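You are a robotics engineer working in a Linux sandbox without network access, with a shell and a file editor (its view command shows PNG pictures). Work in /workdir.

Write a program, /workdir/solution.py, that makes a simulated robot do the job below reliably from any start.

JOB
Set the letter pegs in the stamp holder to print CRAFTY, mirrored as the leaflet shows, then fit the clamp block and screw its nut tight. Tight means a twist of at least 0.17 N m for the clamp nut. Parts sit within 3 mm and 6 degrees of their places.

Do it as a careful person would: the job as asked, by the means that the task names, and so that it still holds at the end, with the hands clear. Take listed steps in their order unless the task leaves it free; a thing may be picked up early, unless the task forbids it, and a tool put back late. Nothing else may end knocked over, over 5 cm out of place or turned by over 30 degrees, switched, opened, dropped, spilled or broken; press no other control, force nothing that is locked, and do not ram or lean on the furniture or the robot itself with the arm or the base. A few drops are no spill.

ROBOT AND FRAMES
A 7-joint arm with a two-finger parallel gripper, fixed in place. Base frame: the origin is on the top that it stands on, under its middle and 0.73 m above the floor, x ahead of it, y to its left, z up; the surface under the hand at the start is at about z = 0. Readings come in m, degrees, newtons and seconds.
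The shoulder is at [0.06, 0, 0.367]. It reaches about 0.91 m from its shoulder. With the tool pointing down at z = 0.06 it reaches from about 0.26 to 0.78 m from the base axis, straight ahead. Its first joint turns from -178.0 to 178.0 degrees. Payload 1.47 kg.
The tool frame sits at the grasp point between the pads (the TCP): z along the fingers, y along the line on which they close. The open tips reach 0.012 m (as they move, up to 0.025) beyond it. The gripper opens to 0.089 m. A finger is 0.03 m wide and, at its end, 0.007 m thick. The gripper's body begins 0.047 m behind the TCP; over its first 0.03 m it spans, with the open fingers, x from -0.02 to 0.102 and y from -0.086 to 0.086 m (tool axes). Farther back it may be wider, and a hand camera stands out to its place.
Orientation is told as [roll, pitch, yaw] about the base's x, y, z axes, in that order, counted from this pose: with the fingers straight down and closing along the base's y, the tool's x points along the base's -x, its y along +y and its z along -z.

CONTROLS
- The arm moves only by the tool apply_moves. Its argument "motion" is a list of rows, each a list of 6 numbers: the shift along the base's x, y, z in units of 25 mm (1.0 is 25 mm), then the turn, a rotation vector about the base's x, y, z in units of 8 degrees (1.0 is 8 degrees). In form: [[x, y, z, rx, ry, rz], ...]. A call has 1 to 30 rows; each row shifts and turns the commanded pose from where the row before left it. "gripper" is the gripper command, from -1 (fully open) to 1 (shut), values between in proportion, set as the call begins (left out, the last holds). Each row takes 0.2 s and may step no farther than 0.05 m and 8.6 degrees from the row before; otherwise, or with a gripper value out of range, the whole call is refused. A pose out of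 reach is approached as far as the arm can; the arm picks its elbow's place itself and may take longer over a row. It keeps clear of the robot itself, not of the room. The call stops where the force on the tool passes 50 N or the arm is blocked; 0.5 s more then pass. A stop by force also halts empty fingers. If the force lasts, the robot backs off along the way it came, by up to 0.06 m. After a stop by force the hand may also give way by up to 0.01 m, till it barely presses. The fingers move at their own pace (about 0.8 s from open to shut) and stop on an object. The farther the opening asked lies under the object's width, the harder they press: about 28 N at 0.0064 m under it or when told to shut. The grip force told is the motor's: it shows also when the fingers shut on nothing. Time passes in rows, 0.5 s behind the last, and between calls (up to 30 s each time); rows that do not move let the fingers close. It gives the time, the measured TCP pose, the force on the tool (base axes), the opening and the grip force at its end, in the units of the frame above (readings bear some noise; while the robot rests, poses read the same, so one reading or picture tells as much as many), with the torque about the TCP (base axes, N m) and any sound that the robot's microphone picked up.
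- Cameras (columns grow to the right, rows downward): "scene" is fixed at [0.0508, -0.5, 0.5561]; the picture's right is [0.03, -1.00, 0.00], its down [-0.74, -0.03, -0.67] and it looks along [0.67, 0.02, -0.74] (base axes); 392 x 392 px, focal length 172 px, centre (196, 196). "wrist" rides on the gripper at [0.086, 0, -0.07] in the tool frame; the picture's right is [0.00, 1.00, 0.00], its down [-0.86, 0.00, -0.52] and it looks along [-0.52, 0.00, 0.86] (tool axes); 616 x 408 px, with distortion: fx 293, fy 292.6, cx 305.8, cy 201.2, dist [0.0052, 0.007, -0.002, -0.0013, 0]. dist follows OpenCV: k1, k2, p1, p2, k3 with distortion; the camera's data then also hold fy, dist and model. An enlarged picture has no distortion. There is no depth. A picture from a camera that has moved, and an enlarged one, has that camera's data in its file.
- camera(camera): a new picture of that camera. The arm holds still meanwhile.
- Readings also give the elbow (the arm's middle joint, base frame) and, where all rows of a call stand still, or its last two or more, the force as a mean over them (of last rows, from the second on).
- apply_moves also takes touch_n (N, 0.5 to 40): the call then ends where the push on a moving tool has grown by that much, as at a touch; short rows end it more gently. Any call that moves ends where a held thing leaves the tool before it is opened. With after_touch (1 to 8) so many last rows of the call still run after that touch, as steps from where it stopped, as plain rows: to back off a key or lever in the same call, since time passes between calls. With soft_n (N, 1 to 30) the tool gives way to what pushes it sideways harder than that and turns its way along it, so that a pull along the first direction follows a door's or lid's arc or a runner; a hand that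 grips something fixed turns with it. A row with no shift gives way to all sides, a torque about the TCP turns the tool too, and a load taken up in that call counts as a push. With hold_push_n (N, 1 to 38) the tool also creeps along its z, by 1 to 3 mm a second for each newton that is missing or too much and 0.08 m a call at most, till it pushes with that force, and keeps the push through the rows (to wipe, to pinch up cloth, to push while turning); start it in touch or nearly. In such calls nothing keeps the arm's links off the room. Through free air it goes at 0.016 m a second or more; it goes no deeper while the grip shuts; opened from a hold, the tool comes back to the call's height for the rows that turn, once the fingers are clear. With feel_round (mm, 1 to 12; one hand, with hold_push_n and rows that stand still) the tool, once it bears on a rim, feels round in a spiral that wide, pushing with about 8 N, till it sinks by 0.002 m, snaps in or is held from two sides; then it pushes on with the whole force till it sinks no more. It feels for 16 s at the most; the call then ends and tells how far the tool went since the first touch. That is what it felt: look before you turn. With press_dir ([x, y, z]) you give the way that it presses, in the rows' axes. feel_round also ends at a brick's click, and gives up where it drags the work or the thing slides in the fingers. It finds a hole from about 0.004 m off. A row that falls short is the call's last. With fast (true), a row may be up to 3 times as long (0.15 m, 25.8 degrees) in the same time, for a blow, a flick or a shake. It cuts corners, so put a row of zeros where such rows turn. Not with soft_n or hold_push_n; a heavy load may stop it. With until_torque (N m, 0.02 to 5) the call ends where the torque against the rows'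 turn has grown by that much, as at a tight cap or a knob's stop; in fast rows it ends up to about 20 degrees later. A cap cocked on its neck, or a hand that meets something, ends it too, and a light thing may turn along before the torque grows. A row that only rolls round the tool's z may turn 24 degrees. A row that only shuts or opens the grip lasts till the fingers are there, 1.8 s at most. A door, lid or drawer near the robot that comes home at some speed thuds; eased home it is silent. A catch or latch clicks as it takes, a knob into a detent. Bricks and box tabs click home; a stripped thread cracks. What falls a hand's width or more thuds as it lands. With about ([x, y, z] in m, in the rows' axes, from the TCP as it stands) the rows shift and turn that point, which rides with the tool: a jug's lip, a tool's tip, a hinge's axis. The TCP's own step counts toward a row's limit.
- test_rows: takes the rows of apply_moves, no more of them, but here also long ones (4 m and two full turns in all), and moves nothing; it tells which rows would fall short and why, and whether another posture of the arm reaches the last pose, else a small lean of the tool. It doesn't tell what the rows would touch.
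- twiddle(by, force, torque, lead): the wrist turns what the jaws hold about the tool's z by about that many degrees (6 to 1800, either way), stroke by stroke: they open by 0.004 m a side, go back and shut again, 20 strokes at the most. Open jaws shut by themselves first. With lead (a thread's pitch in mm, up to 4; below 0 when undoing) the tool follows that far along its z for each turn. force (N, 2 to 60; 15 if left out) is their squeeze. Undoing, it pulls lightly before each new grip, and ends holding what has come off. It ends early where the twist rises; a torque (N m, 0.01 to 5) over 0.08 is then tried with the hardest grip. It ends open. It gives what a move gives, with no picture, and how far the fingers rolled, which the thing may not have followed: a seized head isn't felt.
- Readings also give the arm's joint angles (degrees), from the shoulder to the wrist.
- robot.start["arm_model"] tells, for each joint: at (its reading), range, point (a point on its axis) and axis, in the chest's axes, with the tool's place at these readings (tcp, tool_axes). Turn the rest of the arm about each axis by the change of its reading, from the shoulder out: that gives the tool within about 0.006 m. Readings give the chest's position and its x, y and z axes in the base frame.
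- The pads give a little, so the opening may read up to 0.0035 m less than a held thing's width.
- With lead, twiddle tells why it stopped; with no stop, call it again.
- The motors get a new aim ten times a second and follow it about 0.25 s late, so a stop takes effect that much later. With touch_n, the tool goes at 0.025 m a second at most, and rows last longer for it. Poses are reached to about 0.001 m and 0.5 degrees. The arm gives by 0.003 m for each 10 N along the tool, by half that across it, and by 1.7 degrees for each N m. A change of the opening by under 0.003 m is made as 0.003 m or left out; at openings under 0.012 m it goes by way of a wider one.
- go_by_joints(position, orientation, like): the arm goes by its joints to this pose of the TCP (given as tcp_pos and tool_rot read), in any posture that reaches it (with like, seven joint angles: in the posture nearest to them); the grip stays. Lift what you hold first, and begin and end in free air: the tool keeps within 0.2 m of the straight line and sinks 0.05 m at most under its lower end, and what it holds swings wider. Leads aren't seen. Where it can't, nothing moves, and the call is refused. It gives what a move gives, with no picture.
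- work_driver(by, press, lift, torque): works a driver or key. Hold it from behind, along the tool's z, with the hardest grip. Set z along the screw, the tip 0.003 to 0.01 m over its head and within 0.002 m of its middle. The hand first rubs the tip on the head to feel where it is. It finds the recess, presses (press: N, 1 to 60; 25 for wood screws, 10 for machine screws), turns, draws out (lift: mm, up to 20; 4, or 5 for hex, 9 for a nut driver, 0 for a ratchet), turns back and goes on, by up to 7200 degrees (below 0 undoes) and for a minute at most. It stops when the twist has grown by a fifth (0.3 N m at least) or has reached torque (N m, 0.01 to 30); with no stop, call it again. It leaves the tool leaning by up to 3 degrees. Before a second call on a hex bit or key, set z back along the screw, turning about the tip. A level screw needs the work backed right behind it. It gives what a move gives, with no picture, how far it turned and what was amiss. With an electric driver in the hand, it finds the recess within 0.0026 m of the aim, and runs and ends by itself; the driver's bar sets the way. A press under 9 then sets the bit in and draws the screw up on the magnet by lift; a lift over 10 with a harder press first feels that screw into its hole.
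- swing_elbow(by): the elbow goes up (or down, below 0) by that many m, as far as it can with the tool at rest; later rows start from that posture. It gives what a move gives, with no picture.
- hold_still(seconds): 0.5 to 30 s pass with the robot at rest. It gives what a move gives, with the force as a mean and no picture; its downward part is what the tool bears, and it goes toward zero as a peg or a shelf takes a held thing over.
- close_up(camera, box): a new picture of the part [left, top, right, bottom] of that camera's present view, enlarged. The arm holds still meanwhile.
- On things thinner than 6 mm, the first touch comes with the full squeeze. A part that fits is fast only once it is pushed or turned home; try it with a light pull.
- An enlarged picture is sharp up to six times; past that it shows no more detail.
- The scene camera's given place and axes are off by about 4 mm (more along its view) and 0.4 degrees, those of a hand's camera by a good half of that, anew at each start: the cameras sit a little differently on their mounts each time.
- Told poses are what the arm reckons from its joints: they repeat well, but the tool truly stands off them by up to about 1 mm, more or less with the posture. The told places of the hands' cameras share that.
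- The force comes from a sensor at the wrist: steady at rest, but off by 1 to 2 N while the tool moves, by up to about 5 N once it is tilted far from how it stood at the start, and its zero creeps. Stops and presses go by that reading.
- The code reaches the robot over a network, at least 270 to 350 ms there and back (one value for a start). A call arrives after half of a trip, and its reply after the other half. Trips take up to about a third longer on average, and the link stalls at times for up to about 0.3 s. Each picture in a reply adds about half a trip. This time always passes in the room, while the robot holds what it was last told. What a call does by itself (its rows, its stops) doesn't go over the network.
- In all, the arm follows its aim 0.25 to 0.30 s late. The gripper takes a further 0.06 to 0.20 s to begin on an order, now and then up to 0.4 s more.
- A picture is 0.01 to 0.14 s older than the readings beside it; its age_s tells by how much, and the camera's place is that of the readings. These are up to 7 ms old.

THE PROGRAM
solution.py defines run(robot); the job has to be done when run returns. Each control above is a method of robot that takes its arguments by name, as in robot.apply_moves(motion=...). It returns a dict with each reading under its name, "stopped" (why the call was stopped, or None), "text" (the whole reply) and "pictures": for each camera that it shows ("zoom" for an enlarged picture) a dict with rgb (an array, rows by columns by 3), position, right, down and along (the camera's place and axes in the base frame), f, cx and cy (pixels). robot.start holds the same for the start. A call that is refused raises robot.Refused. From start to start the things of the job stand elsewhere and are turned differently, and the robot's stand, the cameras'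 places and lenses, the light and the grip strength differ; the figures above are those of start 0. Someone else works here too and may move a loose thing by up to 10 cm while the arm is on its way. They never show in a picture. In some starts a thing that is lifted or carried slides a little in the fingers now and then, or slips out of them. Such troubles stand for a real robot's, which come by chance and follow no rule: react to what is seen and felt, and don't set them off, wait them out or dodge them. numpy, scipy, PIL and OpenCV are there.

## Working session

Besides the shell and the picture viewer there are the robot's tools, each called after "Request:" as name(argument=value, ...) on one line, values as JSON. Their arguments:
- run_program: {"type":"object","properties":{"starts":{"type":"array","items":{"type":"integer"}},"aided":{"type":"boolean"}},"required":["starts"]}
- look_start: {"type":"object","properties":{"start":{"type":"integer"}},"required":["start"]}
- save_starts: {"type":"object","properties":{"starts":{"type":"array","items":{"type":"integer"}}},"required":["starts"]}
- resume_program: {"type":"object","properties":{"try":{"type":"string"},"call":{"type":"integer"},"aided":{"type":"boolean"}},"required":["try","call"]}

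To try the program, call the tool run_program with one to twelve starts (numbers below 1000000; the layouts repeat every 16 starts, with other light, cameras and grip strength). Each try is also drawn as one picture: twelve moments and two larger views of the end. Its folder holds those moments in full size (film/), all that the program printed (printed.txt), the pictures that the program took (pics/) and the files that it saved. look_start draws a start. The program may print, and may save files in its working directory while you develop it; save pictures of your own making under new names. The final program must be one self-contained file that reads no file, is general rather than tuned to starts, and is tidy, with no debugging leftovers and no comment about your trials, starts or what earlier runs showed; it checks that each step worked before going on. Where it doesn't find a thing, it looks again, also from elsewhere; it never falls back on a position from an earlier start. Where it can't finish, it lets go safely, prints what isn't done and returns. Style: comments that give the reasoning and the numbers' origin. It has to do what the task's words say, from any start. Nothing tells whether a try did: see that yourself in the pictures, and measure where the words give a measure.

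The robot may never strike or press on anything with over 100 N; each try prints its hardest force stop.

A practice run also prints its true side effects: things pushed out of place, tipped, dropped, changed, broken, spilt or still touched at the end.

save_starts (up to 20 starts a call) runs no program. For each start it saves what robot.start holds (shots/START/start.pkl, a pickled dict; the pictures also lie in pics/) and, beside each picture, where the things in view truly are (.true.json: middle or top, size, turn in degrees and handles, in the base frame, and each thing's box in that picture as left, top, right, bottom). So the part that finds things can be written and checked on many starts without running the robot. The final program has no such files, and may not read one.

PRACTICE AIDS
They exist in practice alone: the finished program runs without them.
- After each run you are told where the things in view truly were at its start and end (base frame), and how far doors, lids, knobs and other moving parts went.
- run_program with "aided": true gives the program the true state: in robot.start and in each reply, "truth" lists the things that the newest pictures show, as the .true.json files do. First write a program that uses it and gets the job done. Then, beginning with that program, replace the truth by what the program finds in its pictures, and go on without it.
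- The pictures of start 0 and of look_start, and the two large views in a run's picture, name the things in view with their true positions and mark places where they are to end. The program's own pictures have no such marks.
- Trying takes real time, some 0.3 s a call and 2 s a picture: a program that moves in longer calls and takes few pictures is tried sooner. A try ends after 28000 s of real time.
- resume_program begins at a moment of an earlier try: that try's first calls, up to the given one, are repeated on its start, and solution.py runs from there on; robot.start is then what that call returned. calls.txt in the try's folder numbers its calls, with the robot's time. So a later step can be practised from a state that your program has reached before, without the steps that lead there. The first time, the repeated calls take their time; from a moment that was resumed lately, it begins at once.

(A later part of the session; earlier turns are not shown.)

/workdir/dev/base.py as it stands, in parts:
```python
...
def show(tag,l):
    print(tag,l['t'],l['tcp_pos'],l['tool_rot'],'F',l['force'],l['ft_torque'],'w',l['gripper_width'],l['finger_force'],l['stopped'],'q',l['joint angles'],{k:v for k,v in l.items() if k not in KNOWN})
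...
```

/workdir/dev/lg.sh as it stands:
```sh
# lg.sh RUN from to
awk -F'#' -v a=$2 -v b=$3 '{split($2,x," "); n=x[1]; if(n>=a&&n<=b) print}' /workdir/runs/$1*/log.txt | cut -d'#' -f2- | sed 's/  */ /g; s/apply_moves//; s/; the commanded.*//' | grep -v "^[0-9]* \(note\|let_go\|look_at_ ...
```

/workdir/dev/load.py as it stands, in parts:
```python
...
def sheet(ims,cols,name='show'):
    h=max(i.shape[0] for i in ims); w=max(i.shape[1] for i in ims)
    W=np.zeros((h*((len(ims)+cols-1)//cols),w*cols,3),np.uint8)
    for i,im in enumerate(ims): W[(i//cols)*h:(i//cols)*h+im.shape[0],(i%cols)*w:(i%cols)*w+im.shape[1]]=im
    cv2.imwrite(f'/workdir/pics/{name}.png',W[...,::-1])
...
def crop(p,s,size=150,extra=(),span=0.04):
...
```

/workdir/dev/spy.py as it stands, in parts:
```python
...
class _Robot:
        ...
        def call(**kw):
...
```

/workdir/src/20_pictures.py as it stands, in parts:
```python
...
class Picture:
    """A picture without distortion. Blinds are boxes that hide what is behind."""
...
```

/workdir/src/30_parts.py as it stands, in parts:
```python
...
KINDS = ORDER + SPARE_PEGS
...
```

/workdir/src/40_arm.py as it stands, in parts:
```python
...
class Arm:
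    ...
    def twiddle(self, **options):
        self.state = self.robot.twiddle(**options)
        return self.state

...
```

```bash
cd /workdir; cat > dev/pv.py <<'EOF'
# pv.py RUN cols span call [call...]: crops of the fits recorded by the spy, with the fitted edges
exec(open('/workdir/dev/load.py').read())
import json
from PIL import Image
def load_run(r):
    d=glob.glob(f'/workdir/runs/{r}*')[0]; S=pickle.load(open(d+'/spy.pkl','rb')); fs=sorted(glob.glob(d+'/pics/*zoom.png'),key=lambda f:int(f.split('/')[-1].split('_')[0]))
    S['files']=fs[-len(S['shots']):]; return S
def shot(S,i,blinds=()):
    return Picture(dict(S['shots'][i],rgb=np.array(Image.open(S['files'][i]).convert('RGB'))),S['mount'],S['gains'],blinds)
def shots_upto(S,n,k): 
    i=max(i for i,s in enumerate(S['shots']) if s['n']<=n); return list(range(i-k+1,i+1))
def by_name(n): return next(k for k in KINDS if k.name==n)
class Fake: pass
if __name__=='__main__' and len(sys.argv)>4:
    S=load_run(sys.argv[1]); ims=[]
    for n in map(int,sys.argv[4:]):
        for st in S['state']:
            if st[1]==n:
                for i in shots_upto(S,n,len(st[3]) if st[0]=='askew' else 1):
                    s=Fake(); s.kind=by_name(st[2]); s.frame=st[-1]; ims.append(crop(shot(S,i),s,260,[f'{n} {st[0]}'],float(sys.argv[3])))
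    sheet(ims,int(sys.argv[2]))
EOF
python dev/pv.py 017_start3 4 0.035 112 123 252 238;  sh dev/lg.sh 017_start3 112 345 | grep "= tur\|~\|= hold" | cut -c1-140
```

```text
112 ~ askew x3 peg A 0.68 [ 73. 92. 0. 0. 100.] at [-15.9 162.3 10.7] err [-1. -1.1 0.7] dyaw -179.6 tilt 90/90
116 = turning w 16 hold [-8. 0. 21.] pitch 0
123 ~ held 0.56 [ 62. 75. 0. 0. 100.] was [-8.8 0. 21.2] true [-10.8 0.2 21.2]
123 = hold [-8.6 0. 20.7] swivel -88.5 err [-0.8 -0.9 0.5] dyaw -180.0 tilt 92/91
137 ~ askew x3 peg A 0.71 [ 75. 98. 0. 0. 100.] at [-140.7 90.8 16.8] err [-0.8 -0.6 0.8] dyaw -0.1 tilt 90/90
141 = turning w 16 hold [-2. 0. 21.] pitch 0
148 ~ held 0.56 [ 63. 73. 0. 0. 100.] was [-1.4 0. 20.8] true [-4.7 0.7 21.5]
148 = hold [-2.5 0. 23.3] swivel -62.0 err [-0.1 -1.4 -1.4] dyaw -179.9 tilt 62/90
152 ~ held 0.52 [ 64. 55. 0. 0. 100.] was [-2.5 0. 23.3] true [-4. 0.8 21.1]
167 ~ seated 0.95 [97. 89. 0. 50. 68.]
167 ~ seated 0.99 [100. 100. 5. 50. 74.]
167 ~ seated 0.95 [97. 94. 19. 50. 99.]
176 ~ askew x3 peg A 0.68 [ 70. 98. 0. 0. 100.] at [-139.8 92.4 17.2] err [-0. -1.1 1.2] dyaw -0.2 tilt 90/90
180 = turning w 16 hold [-2. 0. 21.] pitch 0
187 ~ held 0.59 [ 72. 65. 0. 0. 100.] was [-3. 0. 21.1] true [-4.6 0.8 22.7]
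187 = hold [-5. 0. 27.9] swivel -56.4 err [ 1.5 0.1 -4.7] dyaw 179.8 tilt 57/90
201 ~ askew x3 peg A 0.70 [ 75. 97. 0. 0. 100.] at [-140.5 87. 16.8] err [-0.4 -0.4 0.8] dyaw -0.8 tilt 90/90
205 = turning w 16 hold [-2. 0. 21.] pitch 0
212 ~ held 0.59 [ 66. 74. 0. 0. 100.] was [-2.4 0. 20.8] true [-4.3 0.7 21.2]
212 = hold [-3.4 0. 24. ] swivel -64.5 err [ 0.6 -0.4 -2.4] dyaw -179.9 tilt 65/90
227 ~ askew x3 peg A 0.84 [ 76. 99. 0. 41. 100.] at [-140.1 87.8 17. ] err [-0.8 -0.9 1. ] dyaw 0.4 tilt 90/90
231 = turning w 36 hold [ 0. 0. 20.2] pitch 0
238 ~ held 0.68 [ 69. 100. 0. 0. 100.] was [ 0.5 0. 19.9] true [-0.5 0.3 19.9]
238 = hold [ 0.5 0. 20. ] swivel 0.0 err [-1. 0.7 -0.1] dyaw -0.2 tilt 90/90
252 ~ askew x3 peg A 0.74 [ 81. 99. 0. 0. 100.] at [-139.7 89.1 16.6] err [-0.1 -1. 0.6] dyaw -180.0 tilt 90/90
257 = turning w 36 hold [ 0. 0. 20.2] pitch 0
264 ~ held 0.75 [ 83. 100. 0. 0. 100.] was [-0.3 0. 19.8] true [-0.7 1.2 20.6]
264 = hold [-0.3 0. 20.3] swivel 0.0 err [-0.5 -0.2 0.3] dyaw -0.1 tilt 90/90
278 ~ askew x3 peg A 0.74 [ 80. 99. 0. 0. 100.] at [-139.2 88.6 16.7] err [-0.1 -0.8 0.7] dyaw 180.0 tilt 90/90
283 = turning w 36 hold [ 0. 0. 20.2] pitch 0
290 ~ held 0.76 [ 83. 99. 0. 0. 100.] was [-0.4 0. 20.2] true [-0.7 0.4 21. ]
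290 = hold [-0.4 0. 21.1] swivel 0.0 err [-0.3 0.6 -0.1] dyaw 0.1 tilt 90/90
304 ~ askew x3 peg A 0.74 [ 82. 99. 0. 0. 100.] at [-139.1 89.6 17. ] err [-0.3 -1.1 1. ] dyaw -0.2 tilt 90/90
308 = turning w 16 hold [-2. 0. 21.] pitch 0
316 ~ held 0.77 [ 63. 90. 0. 50. 100.] was [-1.6 0. 20.3] true [-1.4 1.6 21.8]
316 = hold [-1.6 0. 20.9] swivel 88.6 err [-0.8 -1.6 0.9] dyaw 0.0 tilt 89/90
330 ~ askew x3 peg A 0.88 [ 79. 98. 0. 50. 100.] at [-140.3 90.9 16.5] err [-0.2 -0.4 0.5] dyaw -0.1 tilt 90/90
335 = turning w 16 hold [-2. 0. 23.] pitch 20
342 ~ held 0.75 [ 61. 88. 0. 50. 100.] was [-1.8 0. 23.4] true [-0.3 0.6 23.9]
342 = hold [ 0. 0. 22.8] swivel 68.8 err [ 0.4 -1.1 1.7] dyaw 0.1 tilt 1/0
```

View /workdir/pics/show.png

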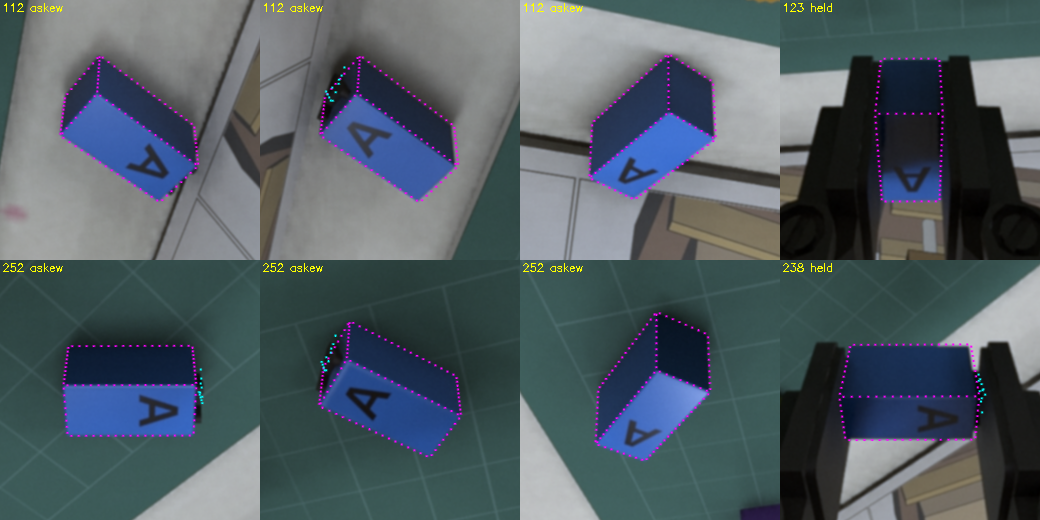

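```bash
cd /workdir
cat > solution.py <<'EOF'
import numpy as np
def run(robot):
    Z=[0]*6
    def mv(rows,**k):
        return robot.apply_moves(motion=rows+[Z,Z],**k)
    r=mv([[0,0,-0.5,0,0,0]],touch_n=4); r=mv([],hold_push_n=6,feel_round=3); print(r['tcp_pos'],r['stopped'],r.get('the tool went since the first touch'))
    r=mv([],gripper=0.12)
    def down(r): return mv([[0,0,(0.0782-r['tcp_pos'][2])/0.025,0,0,0]])
    def tw(r,by,tq):
        r=down(r); r=robot.twiddle(by=by,lead=1.0,torque=tq); print('tw',tq,r['tcp_pos'],r['fingers rolled'],r['strokes'],str(r['stopped'])[:45],r.get('sound'),round(r['joint angles'][6])); return r
    for k in range(5):
        r=tw(r,720,.25)
        if r['stopped']: break
    r=tw(r,720,.25)
    def curve(r,step,n):
        r=mv([],gripper=1); out=[]; t0=r['ft_torque'][2]
        for k in range(n):
            r=mv([[0,0,0,0,0,step/8]]); out.append(round(r['ft_torque'][2]-t0,3))
        print(step,out); return mv([],gripper=0.12)
    r=curve(r,1.5,14); r=curve(r,-2,16)
    r=tw(r,720,.25); r=tw(r,720,.25)
    for tq in (.35,.5,.7,1.0):
        r=tw(r,200,tq); print([l for l in r['text'].split('\n') if 'crack' in l or 'sound' in l or 'hear' in l])
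EOF
```

```text
(no output)
```

Request:
resume_program(try="015_start16", call=59, aided=true)

```text
start 16: the program ran to its end; ended at 441 s after 57 calls; force stops 0; side effects: none; picture: runs/018_start16/film.png
truly, at the start (base frame, m): red letter peg middle [0.423, -0.393, 0.024], turned 19.0 degrees; white letter peg middle [0.474, -0.45, 0.018], turned 168.0 degrees; orange letter peg middle [0.262, -0.421, 0.024], turned 118.0 degrees; blue letter peg middle [0.286, -0.466, 0.024], turned -115.0 degrees; yellow letter peg middle [0.167, -0.508, 0.018], turned 116.0 degrees; green letter peg middle [0.27, -0.211, 0.024], turned -82.0 degrees; clamp block middle [0.266, -0.299, 0.016], turned -130.0 degrees; clamp nut middle [0.155, -0.642, 0.006], turned -39.0 degrees; purple letter peg middle [0.4, -0.225, 0.024], turned 0.0 degrees; stamp holder middle [0.33, -0.455, 0.033], turned -90.0 degrees; stamp project board middle [0.33, -0.455, 0.007], turned -90.0 degrees; stamp leaflet middle [0.624, -0.459, 0.133], turned -90.0 degrees; pink letter peg middle [0.26, -0.595, 0.024], turned -90.0 degrees
truly, at the end (base frame, m): red letter peg middle [0.423, -0.393, 0.024], turned 19.0 degrees; white letter peg middle [0.474, -0.45, 0.018], turned 168.0 degrees; orange letter peg middle [0.262, -0.421, 0.024], turned 118.0 degrees; blue letter peg middle [0.286, -0.466, 0.024], turned -115.0 degrees; yellow letter peg middle [0.167, -0.508, 0.018], turned 116.0 degrees; green letter peg middle [0.27, -0.211, 0.024], turned -82.0 degrees; clamp block middle [0.329, -0.501, 0.038], turned -90.0 degrees; clamp nut middle [0.33, -0.514, 0.054], turned 118.0 degrees; stamp holder middle [0.33, -0.454, 0.033], turned -90.0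 degrees; stamp project board middle [0.33, -0.455, 0.007], turned -90.0 degrees; pink letter peg middle [0.26, -0.595, 0.024], turned -90.0 degrees; stamp leaflet middle [0.624, -0.459, 0.133], turned -90.0 degrees; sample on an easel middle [0.61, -0.827, 0.119], turned -102.0 degrees
[0.3292, -0.5137, 0.083] stopped in row 2: it sank and bears again, or is held from two sides; the commanded pose is now the measured one [-0.001, 0.0005, -0.0007]
tw 0.25 [0.3287, -0.5134, 0.0767] 720.0 5 None None 20
tw 0.25 [0.3285, -0.514, 0.078] 720.0 6 None None 21
tw 0.25 [0.329, -0.5134, 0.0786] 691.0 7 the twist at the wrist rose to the torque ask None 22
tw 0.25 [0.329, -0.5136, 0.0784] 1.0 2 the twist at the wrist rose to the torque ask None 26
1.5 [-0.07, -0.09, -0.12, -0.15, -0.2, -0.21, -0.18, -0.19, -0.12, -0.13, -0.15, -0.09, -0.08, -0.07]
-2 [0.09, 0.11, 0.11, 0.14, 0.14, 0.17, 0.17, 0.2, 0.22, 0.24, 0.26, 0.25, 0.24, 0.2, 0.17, 0.17]
tw 0.25 [0.3305, -0.5126, 0.0783] 17.0 2 the twist at the wrist rose to the torque ask None 54
tw 0.25 [0.3305, -0.5132, 0.0779] 1.0 2 the twist at the wrist rose to the torque ask None 58
tw 0.35 [0.3298, -0.5123, 0.0783] 200.0 3 None None 76
[]
tw 0.5 [0.3307, -0.5133, 0.0783] 200.0 3 None None 94
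[]
tw 0.7 [0.3296, -0.5135, 0.0785] 200.0 2 None None 112
[]
tw 1.0 [0.3296, -0.5132, 0.0778] 200.0 2 None None 130
[]
```

```bash
cd /workdir; ls src dev; wc -l src/*.py
```

```text
dev:
base.py
bp.py
build.py
calib.py
cleat.py
collect.py
colstat.py
ed.py
lg.sh
load.py
mont.py
plate.py
plate2.py
pv.py
rep.py
show.py
spy.py
t_hover.py
t_leaf.py
t_look.py
t_mat.py
t_plan.py
t_size.py
t_survey.py
tri.py
tri2.py
x_nut.py

src:
10_geometry.py
20_pictures.py
25_bench.py
30_parts.py
35_world.py
40_arm.py
45_grasps.py
50_worker.py
60_hands.py
70_job.py
   96 src/10_geometry.py
  175 src/20_pictures.py
  118 src/25_bench.py
  368 src/30_parts.py
   85 src/35_world.py
  207 src/40_arm.py
  143 src/45_grasps.py
  203 src/50_worker.py
  153 src/60_hands.py
  194 src/70_job.py
 1742 total
```

```bash
cd /workdir; cat src/10_geometry.py src/20_pictures.py src/25_bench.py
```

```text
import itertools

import cv2
import numpy as np
from scipy.optimize import least_squares
from scipy.spatial.transform import Rotation

# ---------------------------------------------------------------- geometry
# Poses are 4 x 4 matrices, lengths are in m and angles in degrees.

EX, EY, UP = np.eye(3)
FINGERS_DOWN = np.diag([-1.0, 1.0, -1.0])   # the tool's axes at tool_rot = 0


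def pose(position=(0, 0, 0), axes=None):
    result = np.eye(4)
    result[:3, 3] = position
    if axes is not None:
        result[:3, :3] = axes
    return result


def turn(axis, degrees):
    return Rotation.from_rotvec(np.multiply(axis, degrees), degrees=True).as_matrix()


def flat_pose(x, y, z, yaw):
    return pose((x, y, z), turn(UP, yaw))


def shifted(frame, shift):
    return pose(shift) @ frame


def carry(frame, points):
    """Points given in a frame, told in that frame's parent."""
    return np.asarray(points, float) @ frame[:3, :3].T + frame[:3, 3]


def within(frame, points):
    """Points of the parent, told in the frame."""
    return (np.asarray(points, float) - frame[:3, 3]) @ frame[:3, :3]


def unit(vector):
    return vector / np.maximum(np.linalg.norm(vector, axis=-1, keepdims=True), 1e-12)


def wrap(degrees):
    return (degrees + 180) % 360 - 180


def heading(vector):
    return np.degrees(np.arctan2(vector[..., 1], vector[..., 0]))


def angle(a, b):
    return np.degrees(np.arccos(np.clip(np.sum(unit(a) * unit(b), -1), -1, 1)))


def swing(a, b):
    """The shortest rotation that takes direction a to direction b."""
    return turn(unit(np.cross(a, b)), angle(a, b))


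def turn_between(a, b):
    return Rotation.from_matrix(b[:3, :3] @ a[:3, :3].T).as_rotvec(degrees=True)


def gap(a, b):
    return np.linalg.norm(a[:3, 3] - b[:3, 3])


def slab(x, y, z):
    """A box, as its pose and half sizes, from its ranges along the three axes."""
    ranges = np.array([x, y, z], float)
    return pose(ranges.mean(1)), np.abs(ranges[:, 1] - ranges[:, 0]) / 2


def moved(frame, boxes):
    return [(frame @ box, half) for box, half in boxes]


def box_corners(half):
    return np.array(list(itertools.product((-1, 1), repeat=3))) * half


def box_distance(frame, half, points):
    outside = np.abs(within(frame, points)) - half
    return np.linalg.norm(np.maximum(outside, 0), axis=-1) + np.minimum(outside.max(-1), 0)


class Trouble(Exception):
    """A step did not work; whoever asked for it looks again and decides."""


# ---------------------------------------------------------------- pictures

def ramp(value, low, high):
    return np.clip((value - low) / (high - low), 0, 1)


class Picture:
    """A picture without distortion. Blinds are boxes that hide what is behind."""

    def __init__(self, data, mount=np.eye(4), gains=1.0, blinds=()):
        self.rgb = cv2.GaussianBlur(np.float32(data["rgb"] * gains), (0, 0), 0.7)
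        self.told = pose(data["position"], np.transpose([data["right"], data["down"], data["along"]]))
        self.camera = self.told @ mount
        self.focal = data["f"]
        self.centre = np.array([data["cx"], data["cy"]]) - 0.5     # as array indices
        self.blinds = list(blinds)

    @property
    def eye(self):
        return self.camera[:3, 3]

    def pixels(self, points, camera=None):
        local = within(self.camera if camera is None else camera, points)
        return self.centre + self.focal * local[..., :2] / np.maximum(local[..., 2:], 1e-4)

    def pixel_size(self, point):
        return within(self.camera, point)[..., 2] / self.focal

    def on_level(self, pixels, height):
        flat = (np.asarray(pixels) - self.centre) / self.focal
        rays = np.concatenate([flat, np.ones_like(flat[..., :1])], -1) @ self.camera[:3, :3].T
        return self.eye + rays * (height - self.eye[2]) / np.minimum(rays[..., 2:], -1e-3)

    def shows(self, points, blinds=()):
        pixels = self.pixels(points)
        inside = ((pixels > 2) & (pixels < np.array(self.rgb.shape[1::-1]) - 3)).all(-1)
        return inside & ~hidden(self.eye, points, [*self.blinds, *blinds])


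def hidden(eye, points, boxes):
    result = np.zeros(np.shape(points)[:-1], bool)
    for frame, half in boxes:
        start = within(frame, eye)
        way = within(frame, points) - start + 1e-12
        first, last = (-half - start) / way, (half - start) / way
        enters, leaves = np.minimum(first, last).max(-1), np.maximum(first, last).min(-1)
        result |= (enters < leaves) & (leaves > 0) & (enters < 0.997)
    return result


def sample(image, pixels):
    rows = np.float32(pixels).reshape(-1, pixels.shape[-2], 2)
    values = cv2.remap(image, rows, None, cv2.INTER_LINEAR, borderMode=cv2.BORDER_REPLICATE)
    return values.reshape(pixels.shape[:-1] + image.shape[2:])


class Edges:
    """Points along the edges of a solid, each with the edge's direction and the
    normals of the two faces that meet there. A round face has no edges of its
    own: its lines count only where they form the outline. Sided edges are known
    to have the redder side on their left, seen from above."""

    def __init__(self, lines, spacing, sided=False):
        self.sided, rows = sided, []
        for start, end, left, right, is_round in lines:
            start, way = np.array(start, float), np.subtract(end, start)
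            count = max(1, round(np.linalg.norm(way) / spacing))
            rows += [[*(start + way * (k + 0.5) / count), *unit(way), *left, *right, is_round]
                     for k in range(count)]
        rows = np.array(rows)
        self.points, self.ways, self.left, self.right = np.split(rows[:, :12], 4, 1)
        self.is_round = rows[:, 12] > 0

    def seen_from(self, eye):
        """Which points are in sight, and which of these lie on the outline."""
        view = unit(eye[..., None, :] - self.points)
        left, right = np.sum(view * self.left, -1), np.sum(view * self.right, -1)
        outline = left * right < 0
        # Next to a face seen almost edge-on, an inner edge merges with the outline.
        return outline | ((np.minimum(left, right) > 0.12) & ~self.is_round), outline

    def in_picture(self, picture, frame):
        """The points' pixels, and the direction across the edge at each."""
        pixels = picture.pixels(carry(frame, self.points))
        along = unit(picture.pixels(carry(frame, self.points + 1e-4 * self.ways)) - pixels)
        return pixels, along[..., ::-1] * (1, -1)


def prism(section, low, high):
    """The edge lines of an upright prism; the section runs anticlockwise."""
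    lines, count = [], len(section)
    corners = np.c_[section, np.zeros(count)]
    normals = unit(np.cross(np.roll(corners, -1, 0) - corners, UP))
    for k in range(count):
        a, b = corners[k], corners[(k + 1) % count]
        lines += [(a + high * UP, b + high * UP, normals[k], UP, False),
                  (a + low * UP, b + low * UP, normals[k], -UP, False),
                  (a + low * UP, a + high * UP, normals[k], normals[k - 1], count > 4)]
    return lines


def rectangle(half_x, half_y, x=0.0, y=0.0):
    return np.array([(-1, -1), (1, -1), (1, 1), (-1, 1)]) * (half_x, half_y) + (x, y)


def circle(radius, x=0.0, count=24):
    angles = np.arange(count) * 2 * np.pi / count
    return np.c_[x + radius * np.cos(angles), radius * np.sin(angles)]


def nearest_edges(picture, pixels, across, reach, sided):
    """For each point, the offset (pixels) to a change of colour nearby, and how
    clear that is, from 0 to 1. The points first vote for a common shift, so that
    they don't settle on different ones of several parallel edges."""
    steps = int(3 * reach) + 3
    offsets = np.arange(-steps, steps + 1) / 2
    colours = sample(picture.rgb, pixels[:, None] + offsets[:, None] * across[:, None])
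    change = np.gradient(colours, axis=1) * 2
    slope = np.linalg.norm(change, axis=-1) * (change[..., 0] > 0 if sided else 1)
    contrast = slope / (colours.mean(-1) + 25)
    rows = np.arange(len(pixels))

    shifts = np.stack(np.meshgrid(*[np.linspace(-reach, reach, 31)] * 2), -1).reshape(-1, 2)
    expected = shifts[np.linalg.norm(shifts, axis=1) <= reach] @ across.T
    votes = np.minimum(contrast, 0.2)[rows, np.round(2 * expected).astype(int) + steps].sum(1)
    expected = expected[votes.argmax()]

    worth = np.sqrt(contrast) * np.exp(-((offsets - expected[:, None]) / max(reach / 2, 1.5)) ** 2)
    worth = worth[:, 1:-1] * (slope[:, 1:-1] >= slope[:, :-2]) * (slope[:, 1:-1] > slope[:, 2:])
    best = worth.argmax(1) + 1
    before, at, after = (slope[rows, best + k] for k in (-1, 0, 1))
    fine = np.clip((after - before) / np.maximum(2 * at - before - after, 1e-6) / 4, -0.25, 0.25)
    return offsets[best] + fine, ramp(contrast[rows, best], 0.04, 0.14) * (worth.max(1) > 0)


def fit_edges(edges, pictures, model, spreads, reaches, blinds=(), usable=True):
    """Changes a model's numbers, from zero, till its edges lie on the pictures'.

    model(numbers) gives the solid's pose and the correction of the cameras;
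    spreads tell how far each number is expected to be off; reaches (m) tell how
    far each round looks. Gives the numbers and the share of edges confirmed."""
    spreads, numbers = np.array(spreads, float), np.zeros(len(spreads))
    for reach in reaches:
        frame, correction = model(numbers)
        pairs = []
        for picture in pictures:
            picture.camera, kept = picture.camera @ correction, picture.camera
            seen = usable & edges.seen_from(within(frame, picture.eye))[0] & picture.shows(
                carry(frame, edges.points), moved(frame, blinds))
            if seen.any():
                pixels, across = (each[seen] for each in edges.in_picture(picture, frame))
                size = picture.pixel_size(frame[:3, 3])
                offset, clear = nearest_edges(picture, pixels, across, max(reach / size, 1.5), edges.sided)
                pairs.append((picture, edges.points[seen], pixels + offset[:, None] * across,
                              across, clear, max(reach / size / 4, 0.5)))
            picture.camera = kept
        if not pairs:
            return numbers, 0.0

        def misses(numbers):
            frame, correction = model(numbers)
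            return np.concatenate([
                np.sum((p.pixels(carry(frame, points), p.camera @ correction) - found) * across, 1) / noise
                for p, points, found, across, _, noise in pairs])

        clear = np.concatenate([pair[4] for pair in pairs])
        for _ in range(3):
            miss = misses(numbers)
            slopes = np.transpose([(misses(numbers + step) - miss) * 100 for step in np.diag(spreads) / 100])
            # Stray points lose their say; neighbouring points err alike, so four count as one.
            weight = clear / (1 + miss ** 2) / 4
            numbers = numbers - spreads * np.linalg.solve(
                slopes.T @ (slopes * weight[:, None]) + np.eye(len(numbers)),
                slopes.T @ (miss * weight) + numbers / spreads)
    return numbers, np.mean(clear * (np.abs(misses(numbers)) < 2))
# ---------------------------------------------------------------- the mat and the holder
# Their frame has its origin on the table under the middle of both, x toward the
# holder's open end and y toward the leaflet. Sizes were measured in pictures.

MAT_HALF, MAT_TOP = np.array([0.3, 0.13]), 0.006
FLOOR, RAIL_TOP, STUD_TOP, STUD_X = 0.028, 0.040, 0.059, 0.060
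LEAFLET_HALF = 0.21
MAT_COLOUR = np.array([0.69, 1.0, 0.98])        # in light that leaves the table grey


def top_lines(corners, height):
    return [((*a, height), (*b, height), UP, UP, False) for a, b in zip(corners, corners[1:])]


def holder_lines():
    """The holder's clearest edges: its brass frame and the pale cleats round it."""
    lines = top_lines([(0.08, 0.0147), (-0.08, 0.0147), (-0.08, -0.0147), (0.08, -0.0147)], RAIL_TOP)
    lines += top_lines([(-0.076, -0.009), (-0.076, 0.009)], RAIL_TOP)
    for cleat in (rectangle(0.00965, 0.0263, -0.08035), rectangle(0.0063, 0.0263),
                  rectangle(0.00965, 0.0263, 0.08035)):
        lines += top_lines([*cleat, cleat[0]], 0.014)
    return lines


MAT_EDGES = Edges(top_lines([-MAT_HALF, *rectangle(*MAT_HALF)[::-1]], MAT_TOP), 0.01, sided=True)
HOLDER_EDGES = Edges(holder_lines(), 0.002, sided=True)
HOLDER_BOXES = [slab((-0.082, 0.082), (-0.018, 0.018), (0, FLOOR)),
                slab((-0.08, 0.08), (0.0104, 0.0147), (FLOOR, RAIL_TOP)),
                slab((-0.08, 0.08), (-0.0147, -0.0104), (FLOOR, RAIL_TOP)),
                slab((-0.08, -0.076), (-0.0104, 0.0104), (FLOOR, RAIL_TOP))]


def mat_likeness(rgb):
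    """1 for the mat's blue-green, 0 for the warm colours of the room."""
    red, green, blue = np.log(np.moveaxis(rgb, -1, 0) + 5)
    return ramp(green - red, 0.08, 0.18) * ramp(green - blue, -0.15, -0.05)


def search_mat(pictures, step=0.008):
    """The place where a mat-sized patch of the table is greenest against its
    border, and the share of that patch which is seen to be green."""
    axis = np.arange(-1.0, 1.0, step)
    grid = np.stack([*np.meshgrid(axis, axis), np.full((len(axis),) * 2, MAT_TOP)], -1)
    green = np.float32(np.max([p.shows(grid) * mat_likeness(sample(p.rgb, p.pixels(grid)))
                               for p in pictures], 0))
    size, found = np.round(MAT_HALF / step).astype(int) * 2 + 1, []
    for yaw in range(0, 180, 2):
        turned = sample(green, (carry(flat_pose(0, 0, 0, yaw), grid)[..., :2] - axis[0]) / step)
        inside, wider = (cv2.boxFilter(turned, -1, tuple(map(int, each)), normalize=False)
                         for each in (size, size + 8))
        score = cv2.GaussianBlur(2 * inside - wider, (0, 0), 1)
        best = np.unravel_index(score.argmax(), score.shape)
        found.append((score[best] / size.prod(), yaw, grid[best] * (1, 1, 0)))
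    share, yaw, place = max(found, key=lambda each: each[0])
    # The leaflet faces the robot from beyond the mat.
    return flat_pose(0, 0, 0, yaw) @ flat_pose(*place, 180 * (place[1] < 0)), share


def white_balance(pictures, mat):
    """Gains that take the camera's colour cast out, judged by the mat."""
    grid = np.stack(np.meshgrid(np.linspace(-0.28, 0.28, 30), np.linspace(-0.11, 0.11, 12), MAT_TOP), -1)
    points = carry(mat, grid.reshape(-1, 3))
    colours = np.vstack([sample(p.rgb, p.pixels(points))[p.shows(points)] for p in pictures])
    return MAT_COLOUR / np.median(colours / (colours[:, 1:2] + 1), axis=0)


def fit_mat(pictures, mat):
    def model(numbers):
        return mat @ flat_pose(numbers[0], numbers[1], 0, numbers[2]), np.eye(4)

    numbers, share = fit_edges(MAT_EDGES, pictures, model, (0.02, 0.02, 3), (0.02, 0.012, 0.008, 0.004))
    return model(numbers)[0], share


def fit_holder(pictures, holder):
    """The holder's pose and the error of the camera's mount, which views from
    different sides tell apart. The mount's spreads are the data sheet's."""
    def model(numbers):
        return holder @ flat_pose(*numbers[:4]), pose(numbers[4:7], turn(numbers[7:], 1))

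    spreads = (0.005, 0.005, 0.001, 1, 0.002, 0.002, 0.004, 0.25, 0.25, 0.25)
    reaches = (0.012, 0.006, 0.003, 0.0015, 0.001, 0.0007)
    numbers, share = fit_edges(HOLDER_EDGES, pictures, model, spreads, reaches, HOLDER_BOXES)
    return *model(numbers), share


def follow_holder(picture, holder):
    """The holder as one picture shows it: it has a little play between its
    cleats, and the arm's errors change with its posture."""
    def model(numbers):
        return holder @ flat_pose(numbers[0], numbers[1], 0, numbers[2]), np.eye(4)

    numbers, share = fit_edges(HOLDER_EDGES, [picture], model, (0.001, 0.001, 0.3),
                               (0.002, 0.001, 0.0007), HOLDER_BOXES)
    return model(numbers)[0] if share > 0.5 else holder


def find_leaflet(pictures, mat):
    """The pose of the leaflet's foot: the first long, straight edge beyond the mat."""
    along, away = np.arange(-0.36, 0.36, 0.004), np.arange(0.142, 0.26, 0.001)
    grid = np.stack([*np.meshgrid(along, away), np.zeros((len(away), len(along)))], -1)
    contrast = np.zeros(grid.shape[:2], np.float32)
    for picture in pictures:
        points = carry(mat, grid)
        light = np.log(sample(picture.rgb, picture.pixels(points)).mean(-1) + 20)
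        contrast = np.maximum(contrast, ramp(np.abs(np.gradient(light, axis=0)), 0.01, 0.04) * picture.shows(points))
    found = []
    for yaw in np.arange(-10, 10.1, 0.5):
        rows = np.arange(len(away))[:, None] + along * np.tan(np.radians(yaw)) / 0.001
        straight = sample(np.float32(contrast), np.stack(np.broadcast_arrays(np.arange(len(along)), rows), -1))
        share = cv2.blur(straight, (int(2 * LEAFLET_HALF / 0.004), 1), borderType=cv2.BORDER_CONSTANT)
        for row in np.flatnonzero(share.max(1) > 0.6)[:1]:
            column = share[row:row + 3].max(0).argmax()
            found.append((share[row:row + 3].max() - 20 * away[row], yaw, along[column], away[row]))
    if not found:
        return None
    _, yaw, x, y = max(found)
    return mat @ flat_pose(0, y, 0, yaw) @ pose((x, 0, 0))
```

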